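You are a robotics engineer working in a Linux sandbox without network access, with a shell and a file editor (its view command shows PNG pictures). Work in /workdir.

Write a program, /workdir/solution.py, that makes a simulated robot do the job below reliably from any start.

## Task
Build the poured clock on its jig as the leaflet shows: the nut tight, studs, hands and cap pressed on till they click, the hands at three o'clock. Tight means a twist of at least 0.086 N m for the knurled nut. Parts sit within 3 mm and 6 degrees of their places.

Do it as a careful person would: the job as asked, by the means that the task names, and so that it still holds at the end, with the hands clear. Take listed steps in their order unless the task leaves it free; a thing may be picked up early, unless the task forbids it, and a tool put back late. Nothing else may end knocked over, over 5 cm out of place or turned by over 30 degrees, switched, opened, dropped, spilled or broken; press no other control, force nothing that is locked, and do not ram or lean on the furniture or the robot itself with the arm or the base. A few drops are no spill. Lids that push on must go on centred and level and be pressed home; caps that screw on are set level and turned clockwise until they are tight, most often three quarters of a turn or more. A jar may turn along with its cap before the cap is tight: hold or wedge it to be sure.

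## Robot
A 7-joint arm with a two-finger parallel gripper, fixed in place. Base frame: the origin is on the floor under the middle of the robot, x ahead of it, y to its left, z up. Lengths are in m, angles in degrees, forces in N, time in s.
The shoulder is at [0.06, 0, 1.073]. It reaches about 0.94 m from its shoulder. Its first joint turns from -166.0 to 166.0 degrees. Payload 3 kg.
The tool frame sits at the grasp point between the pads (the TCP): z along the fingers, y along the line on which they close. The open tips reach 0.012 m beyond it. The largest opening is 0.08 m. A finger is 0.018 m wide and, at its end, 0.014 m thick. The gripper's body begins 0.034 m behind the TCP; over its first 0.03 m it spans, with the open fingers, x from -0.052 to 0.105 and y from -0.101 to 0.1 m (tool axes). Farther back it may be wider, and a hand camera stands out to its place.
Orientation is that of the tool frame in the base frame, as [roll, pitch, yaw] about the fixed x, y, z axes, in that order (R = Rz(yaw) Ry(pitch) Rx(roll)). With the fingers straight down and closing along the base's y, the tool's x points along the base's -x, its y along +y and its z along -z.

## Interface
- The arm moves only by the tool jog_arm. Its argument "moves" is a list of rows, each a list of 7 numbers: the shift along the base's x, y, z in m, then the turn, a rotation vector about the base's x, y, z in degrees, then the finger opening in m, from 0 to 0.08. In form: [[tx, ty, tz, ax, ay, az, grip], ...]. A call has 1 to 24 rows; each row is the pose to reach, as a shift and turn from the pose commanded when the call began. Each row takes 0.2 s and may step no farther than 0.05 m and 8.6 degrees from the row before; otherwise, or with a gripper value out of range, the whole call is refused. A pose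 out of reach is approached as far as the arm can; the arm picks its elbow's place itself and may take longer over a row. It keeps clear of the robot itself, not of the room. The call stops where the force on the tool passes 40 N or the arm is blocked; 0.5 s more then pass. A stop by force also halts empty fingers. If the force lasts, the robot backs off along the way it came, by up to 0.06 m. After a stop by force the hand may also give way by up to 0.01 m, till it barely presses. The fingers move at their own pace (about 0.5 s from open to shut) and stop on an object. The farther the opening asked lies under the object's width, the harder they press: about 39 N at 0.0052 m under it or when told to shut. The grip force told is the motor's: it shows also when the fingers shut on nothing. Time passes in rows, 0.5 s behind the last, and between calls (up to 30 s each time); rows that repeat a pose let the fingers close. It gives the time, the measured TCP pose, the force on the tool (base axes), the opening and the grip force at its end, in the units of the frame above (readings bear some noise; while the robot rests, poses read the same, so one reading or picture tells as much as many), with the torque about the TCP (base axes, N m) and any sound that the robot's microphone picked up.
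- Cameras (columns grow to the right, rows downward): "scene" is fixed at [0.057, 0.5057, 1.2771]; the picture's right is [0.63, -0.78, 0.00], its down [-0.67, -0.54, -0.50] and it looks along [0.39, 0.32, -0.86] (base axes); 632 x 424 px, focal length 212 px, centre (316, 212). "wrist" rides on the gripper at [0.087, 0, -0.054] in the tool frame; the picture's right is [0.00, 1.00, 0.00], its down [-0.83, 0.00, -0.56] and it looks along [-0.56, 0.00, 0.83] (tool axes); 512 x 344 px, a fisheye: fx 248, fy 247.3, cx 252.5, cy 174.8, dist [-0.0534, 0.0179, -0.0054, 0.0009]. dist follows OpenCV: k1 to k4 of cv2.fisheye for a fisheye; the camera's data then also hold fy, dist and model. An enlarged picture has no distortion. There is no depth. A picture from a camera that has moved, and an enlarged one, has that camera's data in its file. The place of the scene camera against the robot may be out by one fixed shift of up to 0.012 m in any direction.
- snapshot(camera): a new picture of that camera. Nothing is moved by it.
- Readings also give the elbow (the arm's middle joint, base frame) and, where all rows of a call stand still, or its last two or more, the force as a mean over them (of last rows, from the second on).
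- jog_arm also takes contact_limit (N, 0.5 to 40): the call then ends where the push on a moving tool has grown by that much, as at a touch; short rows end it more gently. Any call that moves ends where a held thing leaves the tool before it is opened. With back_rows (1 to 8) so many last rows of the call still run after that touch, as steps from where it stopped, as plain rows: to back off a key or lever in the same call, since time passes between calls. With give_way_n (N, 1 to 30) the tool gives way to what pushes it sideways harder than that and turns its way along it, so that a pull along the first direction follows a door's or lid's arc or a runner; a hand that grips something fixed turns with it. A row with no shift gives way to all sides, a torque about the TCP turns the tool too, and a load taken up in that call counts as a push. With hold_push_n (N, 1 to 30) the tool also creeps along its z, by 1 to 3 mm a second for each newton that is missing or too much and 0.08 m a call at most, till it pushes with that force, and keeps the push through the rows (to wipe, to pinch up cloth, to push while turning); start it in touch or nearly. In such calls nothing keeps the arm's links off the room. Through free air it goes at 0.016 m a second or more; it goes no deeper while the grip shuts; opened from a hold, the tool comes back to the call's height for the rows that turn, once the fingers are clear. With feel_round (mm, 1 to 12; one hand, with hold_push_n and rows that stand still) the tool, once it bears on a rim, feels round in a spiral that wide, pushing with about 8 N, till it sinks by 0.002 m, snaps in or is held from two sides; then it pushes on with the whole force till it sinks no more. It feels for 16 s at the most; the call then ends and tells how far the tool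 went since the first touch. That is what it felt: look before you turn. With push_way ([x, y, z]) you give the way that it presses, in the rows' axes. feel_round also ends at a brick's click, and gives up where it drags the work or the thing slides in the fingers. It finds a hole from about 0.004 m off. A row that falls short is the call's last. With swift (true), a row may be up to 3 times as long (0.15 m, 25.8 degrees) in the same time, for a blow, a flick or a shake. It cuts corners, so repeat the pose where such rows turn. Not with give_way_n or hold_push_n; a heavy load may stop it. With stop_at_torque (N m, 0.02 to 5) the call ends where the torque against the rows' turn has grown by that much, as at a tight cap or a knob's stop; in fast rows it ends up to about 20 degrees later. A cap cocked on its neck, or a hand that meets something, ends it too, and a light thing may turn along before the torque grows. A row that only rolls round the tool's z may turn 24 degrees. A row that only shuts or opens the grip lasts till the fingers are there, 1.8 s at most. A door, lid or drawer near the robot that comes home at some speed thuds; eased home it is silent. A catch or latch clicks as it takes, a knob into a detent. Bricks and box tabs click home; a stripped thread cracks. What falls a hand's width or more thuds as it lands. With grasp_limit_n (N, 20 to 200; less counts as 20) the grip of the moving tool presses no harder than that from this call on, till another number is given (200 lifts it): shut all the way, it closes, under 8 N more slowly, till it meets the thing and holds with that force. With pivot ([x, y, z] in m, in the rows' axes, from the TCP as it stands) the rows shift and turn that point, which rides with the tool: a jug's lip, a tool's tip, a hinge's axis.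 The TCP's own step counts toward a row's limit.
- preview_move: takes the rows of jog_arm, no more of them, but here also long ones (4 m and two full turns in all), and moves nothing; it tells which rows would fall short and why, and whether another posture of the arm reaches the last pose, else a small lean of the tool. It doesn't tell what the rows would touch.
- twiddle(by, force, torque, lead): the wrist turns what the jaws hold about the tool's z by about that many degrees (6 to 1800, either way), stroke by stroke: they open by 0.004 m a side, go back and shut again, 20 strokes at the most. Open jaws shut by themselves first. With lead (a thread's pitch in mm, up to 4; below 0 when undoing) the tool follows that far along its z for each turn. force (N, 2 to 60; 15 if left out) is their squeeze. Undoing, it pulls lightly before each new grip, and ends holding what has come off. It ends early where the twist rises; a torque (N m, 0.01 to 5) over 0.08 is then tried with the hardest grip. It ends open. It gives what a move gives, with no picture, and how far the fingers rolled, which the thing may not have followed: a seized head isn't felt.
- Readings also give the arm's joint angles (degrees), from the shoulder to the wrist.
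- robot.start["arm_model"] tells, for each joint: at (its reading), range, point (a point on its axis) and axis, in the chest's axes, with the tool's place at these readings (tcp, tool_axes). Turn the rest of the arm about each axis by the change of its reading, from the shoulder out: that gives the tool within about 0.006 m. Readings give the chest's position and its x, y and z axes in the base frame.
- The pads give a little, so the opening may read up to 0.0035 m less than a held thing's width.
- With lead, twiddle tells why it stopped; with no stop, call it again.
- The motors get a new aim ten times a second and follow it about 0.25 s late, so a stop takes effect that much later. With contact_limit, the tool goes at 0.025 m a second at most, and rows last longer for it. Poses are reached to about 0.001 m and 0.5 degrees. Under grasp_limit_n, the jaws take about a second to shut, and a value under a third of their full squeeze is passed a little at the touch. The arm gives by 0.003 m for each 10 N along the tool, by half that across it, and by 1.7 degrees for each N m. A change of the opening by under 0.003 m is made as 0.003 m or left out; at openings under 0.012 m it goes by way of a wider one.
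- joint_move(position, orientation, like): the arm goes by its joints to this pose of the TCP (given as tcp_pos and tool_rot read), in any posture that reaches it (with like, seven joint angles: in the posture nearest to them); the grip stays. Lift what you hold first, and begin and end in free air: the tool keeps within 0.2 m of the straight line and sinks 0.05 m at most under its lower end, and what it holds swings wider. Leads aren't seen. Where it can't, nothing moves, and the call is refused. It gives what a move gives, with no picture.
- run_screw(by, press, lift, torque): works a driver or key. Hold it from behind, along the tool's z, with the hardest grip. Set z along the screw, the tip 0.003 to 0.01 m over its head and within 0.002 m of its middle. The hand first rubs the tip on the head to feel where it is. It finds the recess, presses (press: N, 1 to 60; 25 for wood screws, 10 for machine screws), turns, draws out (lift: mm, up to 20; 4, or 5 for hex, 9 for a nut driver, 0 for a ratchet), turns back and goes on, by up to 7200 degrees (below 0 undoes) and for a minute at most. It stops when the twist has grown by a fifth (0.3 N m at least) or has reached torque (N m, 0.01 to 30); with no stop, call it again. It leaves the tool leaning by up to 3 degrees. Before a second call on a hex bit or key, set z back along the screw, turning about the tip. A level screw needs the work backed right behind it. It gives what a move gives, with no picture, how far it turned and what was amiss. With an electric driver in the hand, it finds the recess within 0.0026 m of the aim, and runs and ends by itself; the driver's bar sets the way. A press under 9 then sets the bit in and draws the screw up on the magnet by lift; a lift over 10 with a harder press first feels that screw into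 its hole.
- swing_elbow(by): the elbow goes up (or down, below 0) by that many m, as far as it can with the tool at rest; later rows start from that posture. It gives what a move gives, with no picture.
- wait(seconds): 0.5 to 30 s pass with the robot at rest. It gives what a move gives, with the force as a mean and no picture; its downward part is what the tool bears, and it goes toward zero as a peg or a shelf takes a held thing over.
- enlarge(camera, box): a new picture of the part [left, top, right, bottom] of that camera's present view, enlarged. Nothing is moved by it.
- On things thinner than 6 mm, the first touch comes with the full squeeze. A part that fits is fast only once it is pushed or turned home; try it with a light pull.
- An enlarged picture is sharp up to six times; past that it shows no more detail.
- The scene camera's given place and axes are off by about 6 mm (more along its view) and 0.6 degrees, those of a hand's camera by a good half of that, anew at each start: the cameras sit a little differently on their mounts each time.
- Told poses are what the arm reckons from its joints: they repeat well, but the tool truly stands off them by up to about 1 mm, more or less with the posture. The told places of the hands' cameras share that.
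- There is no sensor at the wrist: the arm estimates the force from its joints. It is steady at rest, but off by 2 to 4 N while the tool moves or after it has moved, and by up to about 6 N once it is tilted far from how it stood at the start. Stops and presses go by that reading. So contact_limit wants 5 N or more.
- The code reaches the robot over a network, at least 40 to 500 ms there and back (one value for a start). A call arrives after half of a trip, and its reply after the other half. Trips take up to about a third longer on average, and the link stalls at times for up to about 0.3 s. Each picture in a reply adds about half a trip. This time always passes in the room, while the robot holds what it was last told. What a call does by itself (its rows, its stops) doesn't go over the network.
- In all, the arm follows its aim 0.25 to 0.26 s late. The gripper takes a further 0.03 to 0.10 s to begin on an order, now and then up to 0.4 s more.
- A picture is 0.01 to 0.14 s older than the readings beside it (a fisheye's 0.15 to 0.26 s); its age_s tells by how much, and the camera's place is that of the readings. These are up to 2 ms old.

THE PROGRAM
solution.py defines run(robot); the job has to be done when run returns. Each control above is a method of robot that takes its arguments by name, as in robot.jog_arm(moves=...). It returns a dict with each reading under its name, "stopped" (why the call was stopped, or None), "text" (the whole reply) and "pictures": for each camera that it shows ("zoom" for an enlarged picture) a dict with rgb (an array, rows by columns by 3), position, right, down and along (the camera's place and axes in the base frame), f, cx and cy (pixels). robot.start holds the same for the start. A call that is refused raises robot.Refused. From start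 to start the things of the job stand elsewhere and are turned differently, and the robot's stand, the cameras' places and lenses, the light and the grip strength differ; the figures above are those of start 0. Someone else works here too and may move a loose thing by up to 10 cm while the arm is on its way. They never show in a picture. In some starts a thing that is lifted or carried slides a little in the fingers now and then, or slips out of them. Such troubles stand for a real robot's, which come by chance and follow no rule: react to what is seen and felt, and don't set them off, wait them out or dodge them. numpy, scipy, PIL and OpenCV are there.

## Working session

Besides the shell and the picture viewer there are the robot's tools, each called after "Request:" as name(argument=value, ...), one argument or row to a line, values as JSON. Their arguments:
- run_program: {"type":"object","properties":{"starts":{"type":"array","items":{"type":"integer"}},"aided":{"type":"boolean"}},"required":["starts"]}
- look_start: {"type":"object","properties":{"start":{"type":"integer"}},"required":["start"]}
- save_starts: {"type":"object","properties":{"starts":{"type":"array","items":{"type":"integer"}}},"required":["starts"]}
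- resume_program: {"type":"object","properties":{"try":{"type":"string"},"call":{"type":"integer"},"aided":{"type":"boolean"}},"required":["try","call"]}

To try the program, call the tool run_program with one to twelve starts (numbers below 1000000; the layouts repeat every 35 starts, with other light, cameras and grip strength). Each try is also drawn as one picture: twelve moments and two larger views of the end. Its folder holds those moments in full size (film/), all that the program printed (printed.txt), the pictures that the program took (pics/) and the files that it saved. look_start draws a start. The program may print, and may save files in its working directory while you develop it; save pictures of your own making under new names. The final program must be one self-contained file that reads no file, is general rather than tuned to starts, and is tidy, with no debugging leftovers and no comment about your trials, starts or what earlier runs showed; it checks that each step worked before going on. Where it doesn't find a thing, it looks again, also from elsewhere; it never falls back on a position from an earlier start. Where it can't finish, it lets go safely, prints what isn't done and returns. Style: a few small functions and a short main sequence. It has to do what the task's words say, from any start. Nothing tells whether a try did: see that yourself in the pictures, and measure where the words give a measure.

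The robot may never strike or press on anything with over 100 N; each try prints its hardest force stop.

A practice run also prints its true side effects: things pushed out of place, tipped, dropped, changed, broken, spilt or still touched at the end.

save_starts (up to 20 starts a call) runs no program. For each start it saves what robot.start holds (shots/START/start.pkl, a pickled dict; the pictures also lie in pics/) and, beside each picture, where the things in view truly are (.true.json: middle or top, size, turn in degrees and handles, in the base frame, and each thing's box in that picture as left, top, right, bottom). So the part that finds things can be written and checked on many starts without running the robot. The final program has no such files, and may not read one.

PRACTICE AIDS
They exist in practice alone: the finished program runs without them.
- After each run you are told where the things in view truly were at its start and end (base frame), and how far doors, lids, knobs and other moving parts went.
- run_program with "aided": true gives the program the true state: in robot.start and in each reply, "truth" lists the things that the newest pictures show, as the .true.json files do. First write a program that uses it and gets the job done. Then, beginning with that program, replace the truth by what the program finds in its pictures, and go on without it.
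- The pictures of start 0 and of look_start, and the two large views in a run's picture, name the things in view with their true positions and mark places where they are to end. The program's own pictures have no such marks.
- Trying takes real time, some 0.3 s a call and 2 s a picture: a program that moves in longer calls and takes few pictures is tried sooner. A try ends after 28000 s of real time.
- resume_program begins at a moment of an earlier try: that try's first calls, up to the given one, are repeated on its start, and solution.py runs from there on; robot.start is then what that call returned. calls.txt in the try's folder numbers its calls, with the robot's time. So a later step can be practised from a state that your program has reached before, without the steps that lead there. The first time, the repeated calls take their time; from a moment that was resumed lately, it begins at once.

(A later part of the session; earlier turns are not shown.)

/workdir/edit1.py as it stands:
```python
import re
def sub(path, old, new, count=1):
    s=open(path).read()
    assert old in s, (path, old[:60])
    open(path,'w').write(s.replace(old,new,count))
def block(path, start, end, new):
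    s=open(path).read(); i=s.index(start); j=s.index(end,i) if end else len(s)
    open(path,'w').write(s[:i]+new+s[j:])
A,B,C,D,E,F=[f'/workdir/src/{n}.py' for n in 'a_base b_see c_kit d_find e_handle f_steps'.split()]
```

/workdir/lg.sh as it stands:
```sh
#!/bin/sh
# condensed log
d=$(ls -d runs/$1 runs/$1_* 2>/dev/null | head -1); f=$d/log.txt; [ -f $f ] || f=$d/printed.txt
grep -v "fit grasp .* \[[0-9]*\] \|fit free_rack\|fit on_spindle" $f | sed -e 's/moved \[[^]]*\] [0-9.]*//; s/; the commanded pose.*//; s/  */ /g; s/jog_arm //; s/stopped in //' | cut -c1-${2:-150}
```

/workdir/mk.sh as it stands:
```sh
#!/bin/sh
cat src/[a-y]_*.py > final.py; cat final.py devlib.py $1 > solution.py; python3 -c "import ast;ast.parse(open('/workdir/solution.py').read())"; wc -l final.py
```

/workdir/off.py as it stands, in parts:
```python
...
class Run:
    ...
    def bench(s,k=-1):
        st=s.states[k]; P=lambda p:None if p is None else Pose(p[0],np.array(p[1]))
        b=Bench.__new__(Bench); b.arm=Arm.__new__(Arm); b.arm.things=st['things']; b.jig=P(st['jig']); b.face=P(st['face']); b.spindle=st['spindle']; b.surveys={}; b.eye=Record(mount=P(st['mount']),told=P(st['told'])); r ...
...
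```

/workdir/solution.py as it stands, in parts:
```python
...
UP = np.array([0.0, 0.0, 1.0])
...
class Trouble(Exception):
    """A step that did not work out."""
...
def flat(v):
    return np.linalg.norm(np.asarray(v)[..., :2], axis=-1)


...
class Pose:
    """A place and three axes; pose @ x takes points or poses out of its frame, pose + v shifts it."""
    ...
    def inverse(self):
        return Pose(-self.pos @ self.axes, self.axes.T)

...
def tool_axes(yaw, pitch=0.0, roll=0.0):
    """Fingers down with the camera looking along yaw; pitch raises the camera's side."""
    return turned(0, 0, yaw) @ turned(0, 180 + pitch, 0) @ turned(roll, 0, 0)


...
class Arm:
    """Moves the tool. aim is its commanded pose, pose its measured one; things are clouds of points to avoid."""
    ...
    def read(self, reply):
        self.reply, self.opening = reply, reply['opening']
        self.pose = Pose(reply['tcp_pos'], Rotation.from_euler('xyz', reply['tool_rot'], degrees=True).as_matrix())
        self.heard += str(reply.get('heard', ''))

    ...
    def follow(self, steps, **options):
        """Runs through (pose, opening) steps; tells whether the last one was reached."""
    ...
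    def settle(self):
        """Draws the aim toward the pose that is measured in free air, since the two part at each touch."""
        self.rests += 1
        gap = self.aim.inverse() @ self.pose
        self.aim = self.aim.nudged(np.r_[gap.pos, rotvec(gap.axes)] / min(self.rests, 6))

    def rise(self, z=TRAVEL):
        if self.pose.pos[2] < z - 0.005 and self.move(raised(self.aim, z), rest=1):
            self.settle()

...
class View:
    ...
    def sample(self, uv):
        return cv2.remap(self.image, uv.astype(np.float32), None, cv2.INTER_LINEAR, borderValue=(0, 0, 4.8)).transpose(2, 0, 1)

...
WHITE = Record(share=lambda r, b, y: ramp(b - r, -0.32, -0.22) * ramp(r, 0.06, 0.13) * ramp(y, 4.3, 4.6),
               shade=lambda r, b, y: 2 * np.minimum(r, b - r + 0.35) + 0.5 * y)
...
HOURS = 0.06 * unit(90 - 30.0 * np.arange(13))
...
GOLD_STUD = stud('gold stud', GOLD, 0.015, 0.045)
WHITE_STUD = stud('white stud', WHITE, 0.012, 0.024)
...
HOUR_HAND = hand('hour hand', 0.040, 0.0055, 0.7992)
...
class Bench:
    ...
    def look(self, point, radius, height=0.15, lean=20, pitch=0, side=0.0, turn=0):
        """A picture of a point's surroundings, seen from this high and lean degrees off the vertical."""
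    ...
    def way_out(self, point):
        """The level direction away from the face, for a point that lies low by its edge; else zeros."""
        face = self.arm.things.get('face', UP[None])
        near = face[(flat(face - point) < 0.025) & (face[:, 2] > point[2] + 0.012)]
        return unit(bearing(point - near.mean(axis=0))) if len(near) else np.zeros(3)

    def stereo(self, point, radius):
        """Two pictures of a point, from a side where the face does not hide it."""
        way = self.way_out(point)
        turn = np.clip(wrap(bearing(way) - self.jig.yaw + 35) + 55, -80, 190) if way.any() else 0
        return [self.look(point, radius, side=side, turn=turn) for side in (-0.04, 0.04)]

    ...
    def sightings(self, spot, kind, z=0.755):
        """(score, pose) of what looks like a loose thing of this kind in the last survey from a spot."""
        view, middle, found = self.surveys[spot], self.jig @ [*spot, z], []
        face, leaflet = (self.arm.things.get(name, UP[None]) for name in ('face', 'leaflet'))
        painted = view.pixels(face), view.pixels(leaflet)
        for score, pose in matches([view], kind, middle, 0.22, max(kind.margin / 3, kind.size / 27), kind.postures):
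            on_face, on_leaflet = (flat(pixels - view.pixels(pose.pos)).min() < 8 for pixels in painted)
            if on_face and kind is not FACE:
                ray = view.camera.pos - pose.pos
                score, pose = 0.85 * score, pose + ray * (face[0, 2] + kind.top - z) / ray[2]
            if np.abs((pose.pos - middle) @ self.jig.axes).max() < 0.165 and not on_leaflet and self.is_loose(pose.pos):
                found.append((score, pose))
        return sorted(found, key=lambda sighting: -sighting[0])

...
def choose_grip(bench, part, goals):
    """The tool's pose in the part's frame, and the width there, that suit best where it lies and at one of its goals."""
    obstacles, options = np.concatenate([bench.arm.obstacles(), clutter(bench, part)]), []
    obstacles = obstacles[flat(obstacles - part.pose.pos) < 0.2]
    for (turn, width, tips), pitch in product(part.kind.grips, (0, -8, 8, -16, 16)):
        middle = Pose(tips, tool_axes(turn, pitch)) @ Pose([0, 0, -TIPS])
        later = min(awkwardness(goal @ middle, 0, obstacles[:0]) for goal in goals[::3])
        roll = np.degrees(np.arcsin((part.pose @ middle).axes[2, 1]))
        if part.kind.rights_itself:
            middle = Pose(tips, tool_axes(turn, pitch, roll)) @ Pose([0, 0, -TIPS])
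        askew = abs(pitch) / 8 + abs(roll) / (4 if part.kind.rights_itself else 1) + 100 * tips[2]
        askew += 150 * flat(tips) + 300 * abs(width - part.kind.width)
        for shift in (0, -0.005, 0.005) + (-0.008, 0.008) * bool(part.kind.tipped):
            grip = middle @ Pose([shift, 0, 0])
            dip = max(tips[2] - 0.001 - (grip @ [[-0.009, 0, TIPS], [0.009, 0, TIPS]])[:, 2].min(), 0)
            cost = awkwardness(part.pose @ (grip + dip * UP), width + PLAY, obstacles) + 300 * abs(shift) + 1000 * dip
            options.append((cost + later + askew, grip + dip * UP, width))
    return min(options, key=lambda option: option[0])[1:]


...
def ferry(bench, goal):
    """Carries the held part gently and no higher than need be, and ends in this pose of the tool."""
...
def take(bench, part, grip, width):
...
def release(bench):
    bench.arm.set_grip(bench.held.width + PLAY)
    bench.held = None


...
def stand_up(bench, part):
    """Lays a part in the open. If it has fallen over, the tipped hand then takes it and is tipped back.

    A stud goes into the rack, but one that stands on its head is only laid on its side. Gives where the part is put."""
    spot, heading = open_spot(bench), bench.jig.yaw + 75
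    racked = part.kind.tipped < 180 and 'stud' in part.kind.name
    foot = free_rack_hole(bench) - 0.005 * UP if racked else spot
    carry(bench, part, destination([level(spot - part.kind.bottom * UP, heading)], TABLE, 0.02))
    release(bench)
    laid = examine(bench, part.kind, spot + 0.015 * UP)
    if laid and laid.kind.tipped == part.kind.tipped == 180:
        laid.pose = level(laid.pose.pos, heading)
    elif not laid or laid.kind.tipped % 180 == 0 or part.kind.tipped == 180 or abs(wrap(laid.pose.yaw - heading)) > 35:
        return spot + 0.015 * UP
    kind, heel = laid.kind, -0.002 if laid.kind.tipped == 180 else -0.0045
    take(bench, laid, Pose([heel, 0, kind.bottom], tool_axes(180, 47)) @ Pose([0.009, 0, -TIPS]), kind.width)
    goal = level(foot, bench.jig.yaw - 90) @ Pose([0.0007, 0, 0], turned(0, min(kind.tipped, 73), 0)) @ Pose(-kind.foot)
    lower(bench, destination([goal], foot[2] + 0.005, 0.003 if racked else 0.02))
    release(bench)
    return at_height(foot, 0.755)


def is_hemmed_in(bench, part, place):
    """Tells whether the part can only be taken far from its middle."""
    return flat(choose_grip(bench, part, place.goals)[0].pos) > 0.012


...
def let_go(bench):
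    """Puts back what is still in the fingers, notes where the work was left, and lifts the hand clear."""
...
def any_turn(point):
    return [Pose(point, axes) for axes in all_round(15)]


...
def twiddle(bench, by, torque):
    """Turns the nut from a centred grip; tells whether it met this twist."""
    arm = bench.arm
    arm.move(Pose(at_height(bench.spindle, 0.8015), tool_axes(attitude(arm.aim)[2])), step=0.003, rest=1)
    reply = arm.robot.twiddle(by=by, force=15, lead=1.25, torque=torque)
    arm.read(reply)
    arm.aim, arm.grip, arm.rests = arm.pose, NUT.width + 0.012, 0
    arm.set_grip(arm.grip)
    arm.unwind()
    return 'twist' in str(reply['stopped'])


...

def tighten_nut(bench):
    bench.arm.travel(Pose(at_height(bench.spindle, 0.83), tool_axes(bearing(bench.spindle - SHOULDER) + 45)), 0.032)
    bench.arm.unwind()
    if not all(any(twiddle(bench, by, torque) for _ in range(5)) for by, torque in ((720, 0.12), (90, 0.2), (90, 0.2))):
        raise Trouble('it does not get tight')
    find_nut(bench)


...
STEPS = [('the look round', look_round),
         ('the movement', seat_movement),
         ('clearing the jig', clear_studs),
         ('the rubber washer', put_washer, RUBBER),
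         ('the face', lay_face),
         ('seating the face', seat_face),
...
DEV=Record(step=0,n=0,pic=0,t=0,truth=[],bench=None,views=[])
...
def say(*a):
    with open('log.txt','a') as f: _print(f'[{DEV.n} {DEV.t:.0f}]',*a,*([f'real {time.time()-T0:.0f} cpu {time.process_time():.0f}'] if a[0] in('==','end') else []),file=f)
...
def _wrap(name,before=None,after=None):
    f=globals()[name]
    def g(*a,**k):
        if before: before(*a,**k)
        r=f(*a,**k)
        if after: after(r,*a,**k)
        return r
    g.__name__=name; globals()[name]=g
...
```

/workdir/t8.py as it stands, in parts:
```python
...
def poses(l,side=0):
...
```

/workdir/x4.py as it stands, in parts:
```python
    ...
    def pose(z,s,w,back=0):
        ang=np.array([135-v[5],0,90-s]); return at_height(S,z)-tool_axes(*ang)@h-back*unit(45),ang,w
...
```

```bash
cd /workdir && grep -n "^568 \|^567 \|^569 " runs/041_start77/calls.txt | cut -c1-400; ./lg.sh 041_start77 230 | awk -F'[][ ]' '$2>=560 && $2<=580' | cut -c1-230;  ./lg.sh 041_start78 230 | awk -F'[][ ]' '$2>=295 && $2<=312' | cut -c1-200; grep -c . runs/041_start77/printed.txt; tail -3 runs/041_start77/printed.txt | cut -c1-300
```

```text
567:567 1237.6 s enlarge
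568:568 1241.5 s jog_arm
569:569 1243.2 s jog_arm
[564 1228] fit examine white stud 90 [153, 154] [0.5104 0.1498 0.7456] yaw -13.6 tilt 0.0 q 0.93 | true [ 3.6 -0.8 0.4] yaw -105.0 tilt 90 z [0.739, 0.753]
[564 1228] fit examine white stud 57 [153, 154] [0.5111 0.1495 0.7461] yaw -9.4 tilt 0.0 q 0.68 | true [ 2.9 -0.5 -0.1] yaw -105.0 tilt 90 z [0.739, 0.753]
[564 1228] grip at [-0. -0.175 0.746] yaw 166 lean 47 shift -2 tips 0.6 w 0.012 clear [ 41. 51. 70. 77. 135.] over -363
[567 1238] fit grasp white stud(90) [153, 154, 155] [0.5108 0.1497 0.7457] yaw -14.7 tilt 0.3 q 0.84 | true [ 3.2 -0.7 0.3] yaw -105.0 tilt 90 z [0.739, 0.753]
[568 1242] # [0.5024, 0.1517, 0.7552] F [0.4, -1.4, 2.0] w 0.0198 row 15: the force on the tool passed its limit at 40 N (the 
[573 1251] fit take_aim white stud(90) [156] [ 0.6594 -0.0029 0.7801] yaw -179.2 tilt 72.8 q 0.60 | true [-0.4 -0.1 -3.1] yaw 101.0 tilt 17 z [0.767, 0.787]
[573 1251] held [-1.0021 -0.0911 12.5273] w 0.0105 42.9 aim-pose [0.2561 0.0541 0.1872] [-10, 36, 0, 119, -85, -5, 75]
[575 1255] # [0.6533, -0.0023, 0.7708] F [1.5, -1.5, 2.7] w 0.0105 row 7: touch
[575 1255] lowered: tool-goal [-0.3318 0.3384 0.0038] F [1.5, -1.5, 2.7]
[297 693] fit take_aim gold stud [83] [ 0.5462 -0.2783 0.8112] yaw 44.9 tilt 0.2 q 0.83 | true [-0.2 0.3 -3.2] yaw 92.0 tilt 0 z [0.8, 0.816]
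[297 693] fit take_aim ring [83] [ 0.5461 -0.2781 0.785 ] yaw 0.0 tilt 0.0 q 1.00 
[297 693] held [ 0.0588 0.0185 10.1097] w 0.014 20.2 aim-pose [ 0.102 -0.0466 0.2206] [-22, 26, -8, 125, 7, 29, 10]
[299 697] lowered: tool-goal [-0.2412 -0.2779 0.9904] F [0.7, 0.3, 2.8]
[300 698] # [0.5463, -0.2786, 0.8004] F [-1.2, 1.3, 9.8] w 0.014 
[301 699] # [0.5466, -0.2787, 0.7995] F [-1.1, 0.6, 13.3] w 0.014 
[302 700] # [0.547, -0.2789, 0.7971] F [-1.4, 0.9, 15.7] w 0.0139 
[303 701] pressed False [ 0.5588 -0.4779 -2.2096]
[304 702] # [0.5462, -0.2778, 0.7971] F [0.8, -0.3, 1.4] w 0.0229 row 1: the force on the tool passed its limit at 40 N (the 
[308 707] # [0.5462, -0.2789, 0.8079] F [0.5, -0.1, 2.0] w 0.0 row 8: touch
[308 707] touch 1.8
[309 709] # [0.5464, -0.279, 0.8076] F [-3.1, 2.0, 12.3] w 0.0 
[310 710] # [0.5464, -0.2791, 0.8074] F [-3.5, 1.5, 18.5] w 0.0 
[311 711] # [0.5461, -0.279, 0.8067] F [-6.8, 4.0, 23.7] w 0.0 {'heard': 'snap'}
[312 712] pressed True [-0.5 0.7 0.8]
[312 712] == set_stud 6 real 1113 cpu 65
1
[116] clear_studs: it is no longer where it was
```

```bash
cd /workdir && ./lg.sh 041_start66 230 | awk -F'[][ ]' '$2>=158 && $2<=240' | cut -c1-190
```

```text
[159 285] fit grasp rubber washer [56, 57, 58] [0.3866 0.2499 0.7577] yaw -0.1 tilt 0.3 q 0.98 | true [ 0.4 -0.9 0.3] yaw 137.0 tilt 0 z [0.757, 0.76]
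[163 293] # [0.3739, 0.2931, 0.79] F [-0.1, -3.5, -3.6] w 0.0236 row 5: the held thing left the tool
[163 293] !! put_washer: it slipped out of the fingers
[165 296] == put_washer rubber washer real 460 cpu 33
[173 304] fit examine rubber washer 0 [61, 62] [0.3753 0.269 0.7484] yaw 1.2 tilt 33.7 q 0.85 | true [-0.3 -0. 0.6] yaw 153.0 tilt 33 z [0.738, 0.759]
[173 304] grip at [ 0.326 -0.18 0.748] yaw 86 lean 42 shift 5 tips -2.7 w 0.028 clear [ -0. 16. 43. 50. 108.] over -333
[175 312] fit grasp rubber washer [61, 62, 63] [0.3751 0.2691 0.7481] yaw 1.1 tilt 33.4 q 0.95 | true [-0.1 -0.1 0.9] yaw 153.0 tilt 33 z [0.738, 0.759]
[176 315] # [0.3649, 0.2799, 0.7569] F [-1.5, -2.0, -1.6] w 0.0356 row 14: touch
[176 315] !! put_washer: the fingers met something
[178 318] == put_washer rubber washer real 489 cpu 37
[202 347] fit examine rubber washer 0 [74, 75] [0.3753 0.2692 0.7478] yaw 0.2 tilt 33.4 q 0.85 | true [-0.3 -0.2 1.2] yaw 153.0 tilt 33 z [0.738, 0.759]
[202 347] grip at [ 0.325 -0.179 0.748] yaw 85 lean 41 shift 5 tips -2.7 w 0.028 clear [ -5. 13. 40. 47. 105.] over -334
[204 355] fit grasp rubber washer [74, 75, 76] [0.3752 0.269 0.7481] yaw -0.1 tilt 33.5 q 1.00 | true [-0.2 -0. 0.9] yaw 153.0 tilt 33 z [0.738, 0.759]
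[205 359] # [0.3648, 0.2798, 0.7573] F [-1.7, -1.0, -1.2] w 0.0356 row 12: touch
[205 359] !! put_washer: the fingers met something
[207 362] == put_washer rubber washer real 552 cpu 43
[215 372] fit examine rubber washer 0 [79, 80] [0.3753 0.2691 0.7485] yaw 4.8 tilt 33.6 q 0.85 | true [-0.3 -0.1 0.5] yaw 153.0 tilt 33 z [0.738, 0.759]
[215 372] grip at [ 0.325 -0.18 0.748] yaw 90 lean 34 shift -5 tips -3.0 w 0.028 clear [ -6. 12. 39. 46. 104.] over -350
[217 379] fit grasp rubber washer [79, 80, 81] [0.3753 0.2691 0.7485] yaw 5.1 tilt 33.5 q 1.00 | true [-0.3 -0.1 0.5] yaw 153.0 tilt 33 z [0.738, 0.759]
[218 383] # [0.3734, 0.2704, 0.7602] F [-1.7, -2.4, -2.7] w 0.0356 row 15: touch
[223 393] fit take_aim rubber washer [82] [0.2729 0.6255 0.832 ] yaw -90.0 tilt 1.7 q 0.94 | true [ 1.1 0.5 -0. ] yaw 61.0 tilt 2 z [0.83, 0.834]
[223 393] held [-4.6349 -0.0215 11.2018] w 0.026 10.3 aim-pose [-0.2853 0.2218 0.1851] [70, 36, 2, 103, -2, 41, 27]
[225 398] lowered: tool-goal [ 0.2415 -0.1294 0.0791] F [-2.3, -2.7, -1.7]
[230 405] # [0.2724, 0.626, 0.7895] F [-1.7, -1.9, -1.5] w 0.012 row 8: touch
[230 405] touch 0.1
[230 405] == lay_face real 611 cpu 47
[235 412] fit find_face face [84] [0.0059 0.7831 0.7789] yaw -73.0 tilt 0.0 q 0.98 | true [ 0.1 -0.1 -22.9] yaw -67.0 tilt 0 z [0.74, 0.772]
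[237 414] fit ring_pose face [85] [0.0056 0.7829 0.7801] yaw -73.1 tilt 0.1 q 1.00 | true [ 0.4 0.1 -24.1] yaw -67.0 tilt 0 z [0.74, 0.772]
```

```bash
cd /workdir && grep -H 'fit examine \(nut\|hour\|minute\|rubber\|brass\).*true.*tilt \(1[0-9][0-9]\|[6-9][0-9]\) ' runs/*/log.txt | sed 's/runs.//; s/.log.txt//' | awk '{k=$1" "$5; sub(/:.* /," ",k); if(!(k in s)){s[k]=1; print}}' | cut -c1-190; grep -H 'DROP \(nut\|hour\|minute\|rubber\|brass\)' runs/*/log.txt | sed 's/runs.//; s/.log.txt//' | awk '{print $4}' | sort | uniq -c
```

```text
033_start54:[209 352]   fit examine nut 0 [69, 70] [0.4695 0.4241 0.7443] yaw 0.0 tilt 0.0 q 0.93 | true [ 0.5 -0.1 -0.3] yaw 53.0 tilt 180 z [0.74, 0.748]
      3 brass
      4 hour
      5 minute
      7 nut
      4 rubber
```

```bash
cd /workdir && ./lg.sh 033_start54 200 | awk -F'[][ ]' '$2>=195 && $2<=300' | cut -c1-170 | head -36; for f in $(grep -l 'DROP nut' runs/*/log.txt); do echo $f; grep -A6 'DROP nut' $f | grep -m1 'examine nut' | cut -c1-170; done
```

```text
[195 336] !! start_nut: it is not in the fingers
[197 338] == start_nut real 526 cpu 24
[203 344] fit examine brass washer 0 [66, 67] [0.2721 0.6257 0.7865] yaw -0.0 tilt 0.0 q 0.95 | true [-0.1 0.3 -0.5] yaw 173.0 tilt 0 z [0.785, 0.787]
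[209 352] fit examine nut 0 [69, 70] [0.4695 0.4241 0.7443] yaw 0.0 tilt 0.0 q 0.93 | true [ 0.5 -0.1 -0.3] yaw 53.0 tilt 180 z [0.74, 0.748]
[209 352] grip at [ 0.282 -0.002 0.744] yaw 105 lean 0 shift 0 tips -3.0 w 0.0218 clear [ 3. 7. 34. 41. 87.] over -191
[211 358] fit take nut [69, 70, 71] [0.4697 0.4242 0.7436] yaw -0.2 tilt 0.5 q 0.93 | true [ 0.3 -0.2 0.4] yaw 53.0 tilt 180 z [0.74, 0.748]
[211 358] fit take nut [71] [0.4698 0.424 0.7437] yaw -0.2 tilt 0.5 q 0.94 | true [ 0.2 -0. 0.3] yaw 53.0 tilt 180 z [0.74, 0.748]
[216 370] fit take_aim nut [72] [0.2723 0.6255 0.8353] yaw -104.6 tilt 0.6 q 0.97 | true [-0.3 0.5 0.7] yaw -51.0 tilt 179 z [0.831, 0.84]
[216 370] held [0.4673 0.0609 9.186 ] w 0.0209 40.0 aim-pose [-0.2516 -0.1284 -0.2278] [71, 36, 1, 101, -1, 42, 26]
[218 374] lowered: tool-goal [0.2115 0.5252 0.0178] F [1.5, 1.6, -0.3]
[219 376] == tighten_nut real 581 cpu 28
[224 424] # twiddle [0.2731, 0.6242, 0.8015] F [0.9, 1.2, -0.1] w 0.0329 {'fingers rolled': 720.0, 'strokes': 5}
[228 479] # twiddle [0.2731, 0.625, 0.8026] F [2.7, 1.3, -0.9] w 0.0317 {'fingers rolled': 720.0, 'strokes': 6}
[232 522] # twiddle [0.2717, 0.6245, 0.8014] F [0.6, 1.6, 0.3] w 0.0329 {'fingers rolled': 720.0, 'strokes': 5}
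[236 577] # twiddle [0.272, 0.6245, 0.801] F [1.4, 1.3, -0.1] w 0.0317 {'fingers rolled': 720.0, 'strokes': 6}
[240 620] # twiddle [0.2724, 0.624, 0.8013] F [1.3, 1.1, -0.6] w 0.034 {'fingers rolled': 720.0, 'strokes': 5}
[242 626] !! tighten_nut: it does not get tight
[244 629] == tighten_nut real 1220 cpu 29
[248 674] # twiddle [0.2719, 0.6243, 0.8023] F [0.7, 0.2, -1.2] w 0.0329 {'fingers rolled': 720.0, 'strokes': 5}
[252 729] # twiddle [0.2728, 0.6255, 0.8011] F [1.0, 0.3, 0.0] w 0.0317 {'fingers rolled': 720.0, 'strokes': 6}
[256 772] # twiddle [0.2726, 0.6246, 0.8029] F [0.0, 1.2, -1.1] w 0.034 {'fingers rolled': 720.0, 'strokes': 5}
[260 827] # twiddle [0.2719, 0.6251, 0.8025] F [1.5, 1.5, 0.0] w 0.0317 {'fingers rolled': 720.0, 'strokes': 6}
[264 871] # twiddle [0.2726, 0.6247, 0.8008] F [1.9, 1.7, 0.4] w 0.0329 {'fingers rolled': 720.0, 'strokes': 5}
[266 877] !! tighten_nut: it does not get tight
[268 879] == tighten_nut real 1855 cpu 29
[272 924] # twiddle [0.2729, 0.6246, 0.8013] F [1.0, 0.6, 0.1] w 0.0329 {'fingers rolled': 720.0, 'strokes': 5}
[276 979] # twiddle [0.2726, 0.6252, 0.8015] F [0.7, 1.3, -0.5] w 0.0317 {'fingers rolled': 720.0, 'strokes': 6}
[280 1022] # twiddle [0.271, 0.625, 0.8018] F [1.8, 1.2, -0.3] w 0.0329 {'fingers rolled': 720.0, 'strokes': 5}
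[284 1078] # twiddle [0.2721, 0.6247, 0.8015] F [0.7, 0.6, -0.2] w 0.0317 {'fingers rolled': 720.0, 'strokes': 6}
[288 1122] # twiddle [0.2723, 0.6248, 0.8016] F [1.6, 1.6, 0.8] w 0.0329 {'fingers rolled': 720.0, 'strokes': 5}
[290 1127] !! tighten_nut: it does not get tight
[292 1130] == tighten_nut real 2631 cpu 30
[296 1176] # twiddle [0.2724, 0.6259, 0.8014] F [0.5, 1.9, 0.8] w 0.0329 {'fingers rolled': 720.0, 'strokes': 5}
[300 1230] # twiddle [0.2723, 0.6249, 0.8013] F [0.2, 1.5, -0.3] w 0.0317 {'fingers rolled': 720.0, 'strokes': 6}
runs/033_start37/log.txt
[213 347]   fit examine nut 0 [68, 69] [ 0.5549 -0.0387  0.7479] yaw 0.3 tilt 22.6 q 0.72 | true [ 0.1 -0.3  0.1] yaw 70.0 tilt 25 z [0.739, 0.758]
runs/033_start42/log.txt
[264 445]   fit examine nut 0 [84, 85] [ 0.6811 -0.0077  0.7643] yaw -11.8 tilt 39.0 q 0.84 | true [-0.1  0.7 -0.3] yaw 125.0 tilt 39 z [0.751, 0.776]
runs/033_start45/log.txt
[219 390]   fit examine nut 0 [67, 68] [ 0.639  -0.0957  0.7471] yaw -1.2 tilt 21.8 q 0.78 | true [ 0.  -0.3  0.9] yaw 90.0 tilt 24 z [0.739, 0.757]
runs/033_start47/log.txt
[213 380]   fit examine nut 0 [68, 69] [0.3088 0.4786 0.7438] yaw 0.1 tilt 0.0 q 0.96 | true [ 0.2 -0.6  0.2] yaw -86.0 tilt 0 z [0.74, 0.748]
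runs/033_start49/log.txt
[192 369]   fit examine nut 0 [61, 62] [0.411  0.3543 0.7581] yaw -0.2 tilt 0.0 q 0.98 | true [ 0.   0.7 -0.1] yaw 148.0 tilt 0 z [0.754, 0.762]
runs/033_start50/log.txt
runs/033_start54/log.txt
[209 352]   fit examine nut 0 [69, 70] [0.4695 0.4241 0.7443] yaw 0.0 tilt 0.0 q 0.93 | true [ 0.5 -0.1 -0.3] yaw 53.0 tilt 180 z [0.74, 0.748]
```

```bash
cd /workdir && sed -n 1,94p src/a_base.py; awk 'length>120 {print FILENAME":"FNR": "length}' src/*.py | tr '\n' ' '; python3 -m pyflakes final.py 2>&1 | head
```

```text
"""Builds the poured clock on its jig, step by step as the leaflet shows.

Lengths are in m, angles in degrees and forces in N. The jig's frame has its origin under the
middle of the nest, x toward three o'clock and y toward twelve.
"""
from contextlib import suppress
from itertools import chain, product
from types import SimpleNamespace as Record

import cv2
import numpy as np
from scipy import ndimage
from scipy.optimize import least_squares
from scipy.signal import fftconvolve
from scipy.spatial.transform import Rotation

UP = np.array([0.0, 0.0, 1.0])
SHOULDER = np.array([0.06, 0.0, 1.073])
REACH = 0.705
TIPS = 0.012
TABLE = 0.740
TRAVEL = 0.850


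class Trouble(Exception):
    """A step that did not work out."""


# ---------------------------------------------------------------- geometry

def unit(degrees):
    a = np.radians(degrees)
    return np.stack([np.cos(a), np.sin(a), 0 * a], -1)


def bearing(v):
    return np.degrees(np.arctan2(v[1], v[0]))


def wrap(degrees, period=360):
    return (degrees + period / 2) % period - period / 2


def flat(v):
    return np.linalg.norm(np.asarray(v)[..., :2], axis=-1)


def at_height(point, z):
    return np.array([point[0], point[1], z])


def turned(*rotvec):
    return cv2.Rodrigues(np.radians(rotvec))[0]


def rotvec(axes):
    return Rotation.from_matrix(axes).as_rotvec(degrees=True)


def grid(xs, ys, z, step):
    """Points all over a level rectangle, as rows and columns."""
    x, y = np.meshgrid(*[np.linspace(a, b, round((b - a) / step) + 1) for a, b in (xs, ys)])
    return np.stack([x, y, np.full_like(x, z)], -1)


class Pose:
    """A place and three axes; pose @ x takes points or poses out of its frame, pose + v shifts it."""

    def __init__(self, pos=(0, 0, 0), axes=np.eye(3)):
        self.pos, self.axes = np.array(pos, float), axes
        self.yaw = bearing(axes[:, 0])

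    def __matmul__(self, other):
        if isinstance(other, Pose):
            return Pose(self @ other.pos, self.axes @ other.axes)
        return self.pos + np.asarray(other) @ self.axes.T

    def __add__(self, shift):
        return Pose(self.pos + shift, self.axes)

    def inverse(self):
        return Pose(-self.pos @ self.axes, self.axes.T)

    def nudged(self, change):
        """Shifted along and turned about its own axes."""
        return self @ Pose(change[:3], turned(*change[3:]))

    def apart(self, other):
        """The distance and the angle to another pose."""
        return np.linalg.norm(self.pos - other.pos), np.linalg.norm(rotvec(self.axes.T @ other.axes))

    def tilt(self):
        return np.degrees(np.arccos(min(self.axes[2, 2], 1)))
src/a_base.py:221: 128 src/a_base.py:228: 127 src/b_see.py:33: 122 src/b_see.py:42: 127 src/b_see.py:59: 122 src/b_see.py:164: 128 src/b_see.py:168: 131 src/b_see.py:180: 126 src/c_kit.py:64: 121 src/c_kit.py:70: 121 src/c_kit.py:81: 132 src/c_kit.py:84: 124 src/c_kit.py:89: 131 src/c_kit.py:91: 123 src/c_kit.py:97: 124 src/c_kit.py:98: 121 src/d_find.py:84: 127 src/d_find.py:104: 127 src/d_find.py:118: 125 src/d_find.py:158: 146 src/d_find.py:163: 136 src/d_find.py:175: 128 src/d_find.py:204: 124 src/d_find.py:249: 121 src/d_find.py:268: 122 src/e_handle.py:19: 121 src/e_handle.py:123: 121 src/f_steps.py:17: 133 src/f_steps.py:18: 151 src/f_steps.py:49: 123 src/f_steps.py:51: 121 src/f_steps.py:52: 122 src/f_steps.py:143: 122 
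python3.13: No module named pyflakes
```

```bash
cd /workdir && cp -r src old/src_041 && cat > ed45.py <<'E'
from edit1 import *
sub(F,'''    """Turns the nut from a centred grip; tells whether it met this twist."""''','''    """Turns the nut from a centred grip; tells whether it met this twist."""''')
sub(F,'''def tighten_nut(bench):
''','''def tighten_nut(bench):
    """Runs the nut down, then tries it twice more, as hard as the pads bear without slipping."""
''')
sub(F,'''    if not all(any(twiddle(bench, by, torque) for _ in range(5)) for by, torque in ((720, 0.12), (90, 0.2), (90, 0.2))):
        raise Trouble('it does not get tight')
''','''    for by, torques in (720, [0.12] * 5), *[(90, [0.2, 0.2, 0.16, 0.14, 0.12])] * 2:
        if not any(twiddle(bench, by, torque) for torque in torques):
            raise Trouble('it does not get tight')
''')
sub(E,"Pose([heel, 0, kind.bottom], tool_axes(180, 47))","Pose([heel, 0, kind.bottom + 0.0008], tool_axes(180, 47))")
sub(D,".max() < 0.165 and not on_leaflet",".max() < 0.18 and not on_leaflet")
sub(D,'''        return [self.look(point, radius, side=side, turn=turn) for side in (-0.04, 0.04)]''','''        return [self.look(point, radius, lean=33 if way.any() else 20, side=side, turn=turn) for side in (-0.04, 0.04)]''')
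sub(E,'''    for (turn, width, tips), pitch in product(part.kind.grips, (0, -8, 8, -16, 16)):
''','''    pitches = (0, -8, 8, -16, 16) + (24, 32) * int(bench.way_out(part.pose.pos).any())
    for (turn, width, tips), pitch in product(part.kind.grips, pitches):
''')
sub(E,'''    """Tells whether the part can only be taken far from its middle."""
    return flat(choose_grip(bench, part, place.goals)[0].pos) > 0.012''','''    """Tells whether the part can only be taken far from its middle, or at a steep slant."""
    grip = choose_grip(bench, part, place.goals)[0]
    return flat(grip.pos) > 0.012 or abs(grip.axes[2, 0]) > 0.35''')
E
python3 ed45.py
cat > x_drop2.py <<'E'

# ---- stress test: studs are strewn round the jig first, and parts are let fall in transit
import random
DROP=Record(todo=None,now=None,rng=None)
def strew(b):
    r=DROP.rng=random.Random(int(abs(b.jig.pos[0]*1e6)+abs(b.jig.pos[1]*1e7))); arm=b.arm
    DROP.todo=['white stud','white stud','white stud','gold stud']+r.sample(['rubber washer','brass washer','nut','movement'],2)+r.sample(['hour hand','minute hand','cap'],2)
    say('drops',DROP.todo); DEV.dropped=True
    for kind in r.sample([GOLD_STUD,WHITE_STUD,WHITE_STUD],2):
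        try:
            p=b.jig@np.array([r.uniform(0.08,0.135),r.uniform(-0.1,0.1),0.785]); part=find(b,kind,p)
            if part.kind.tipped: continue
            take(b,part,*choose_grip(b,part,any_turn(p))); ferry(b,Pose(p+0.01*UP,arm.aim.axes)); say('STREW',kind.name,np.round(b.jig.inverse()@p,3)); release(b); arm.rise()
        except Trouble as t: say('strew failed',t); let_go(b); b.left_at=None
def _ferry_before(b,goal):
    who=sys._getframe(2).f_code.co_name; stack=[f.name for f in traceback.extract_stack()]
    if DROP.todo and who=='lower' and b.held.kind.name in DROP.todo and not b.held.kind.tipped and 'clear_studs' not in stack and 'stand_up' not in stack and not DEV.dropped:
        DROP.todo.remove(b.held.kind.name); DROP.now=b; DEV.dropped=True
_wrap('ferry',before=_ferry_before)
_persist=persist
def persist(b,step,*d):
    DEV.dropped=False; DEV.lost=0
    try: return _persist(b,step,*d)
    except Trouble as t:
        if step.__name__ in('set_stud','clear_studs') or (step.__name__=='set_hand' and d[0] is not HOUR_HAND): print('GAVE UP',t)
        else: raise
_go=Arm.go
def _go2(s,poses,grip):
    b=DROP.now
    if b is None: return _go(s,poses,grip)
    DROP.now=None; k=DROP.rng.randrange(2,max(len(poses)-1,3)); w=b.held.width+0.005
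    steps=[(p,w if k<=i<k+4 else grip) for i,p in enumerate(poses+poses[-1:]*4)][:k+6]
    say('DROP',b.held.kind.name,'at',np.round(b.jig.inverse()@poses[k].pos,3))
    s.follow(steps); s.follow([(s.aim,grip)]*4); s.settle(); raise Trouble('(dropped)')
Arm.go=_go2
_find=find
def find(b,kind,goal):
    if DEV.lost>=2: raise Trouble('(skipped search)')
    try: return _find(b,kind,goal)
    except Trouble: DEV.lost+=1; raise
STEPS[:]=[s for s in STEPS if not(s[1].__name__=='set_stud' and s[2] not in (12,3,1,4,8,10))]
STEPS.insert(1,('strew',strew))
WHITE_STUDS=kind('studs',WHITE,[WHITE_STUD.solids[0]+HOURS[h] for h in (1,4,8,10)])
_pr=print
def print(*a):
    if '(dropped)' in str(a) or 'skipped' in str(a): say('!!',*a)
    else: _pr(*a)
E
./mk.sh x_drop2.py; python3 -c "import ast;ast.parse(open('solution.py').read())"
```

```text
1370 final.py
```

```bash
cd /workdir && grep -v '^STEPS\[:\]=\|^WHITE_STUDS=' x_drop2.py > t.tmp && mv t.tmp x_drop2.py && ./mk.sh x_drop2.py && tail -8 solution.py
```

```text
1370 final.py
    if DEV.lost>=2: raise Trouble('(skipped search)')
    try: return _find(b,kind,goal)
    except Trouble: DEV.lost+=1; raise
STEPS.insert(1,('strew',strew))
_pr=print
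def print(*a):
    if '(dropped)' in str(a) or 'skipped' in str(a): say('!!',*a)
    else: _pr(*a)
```

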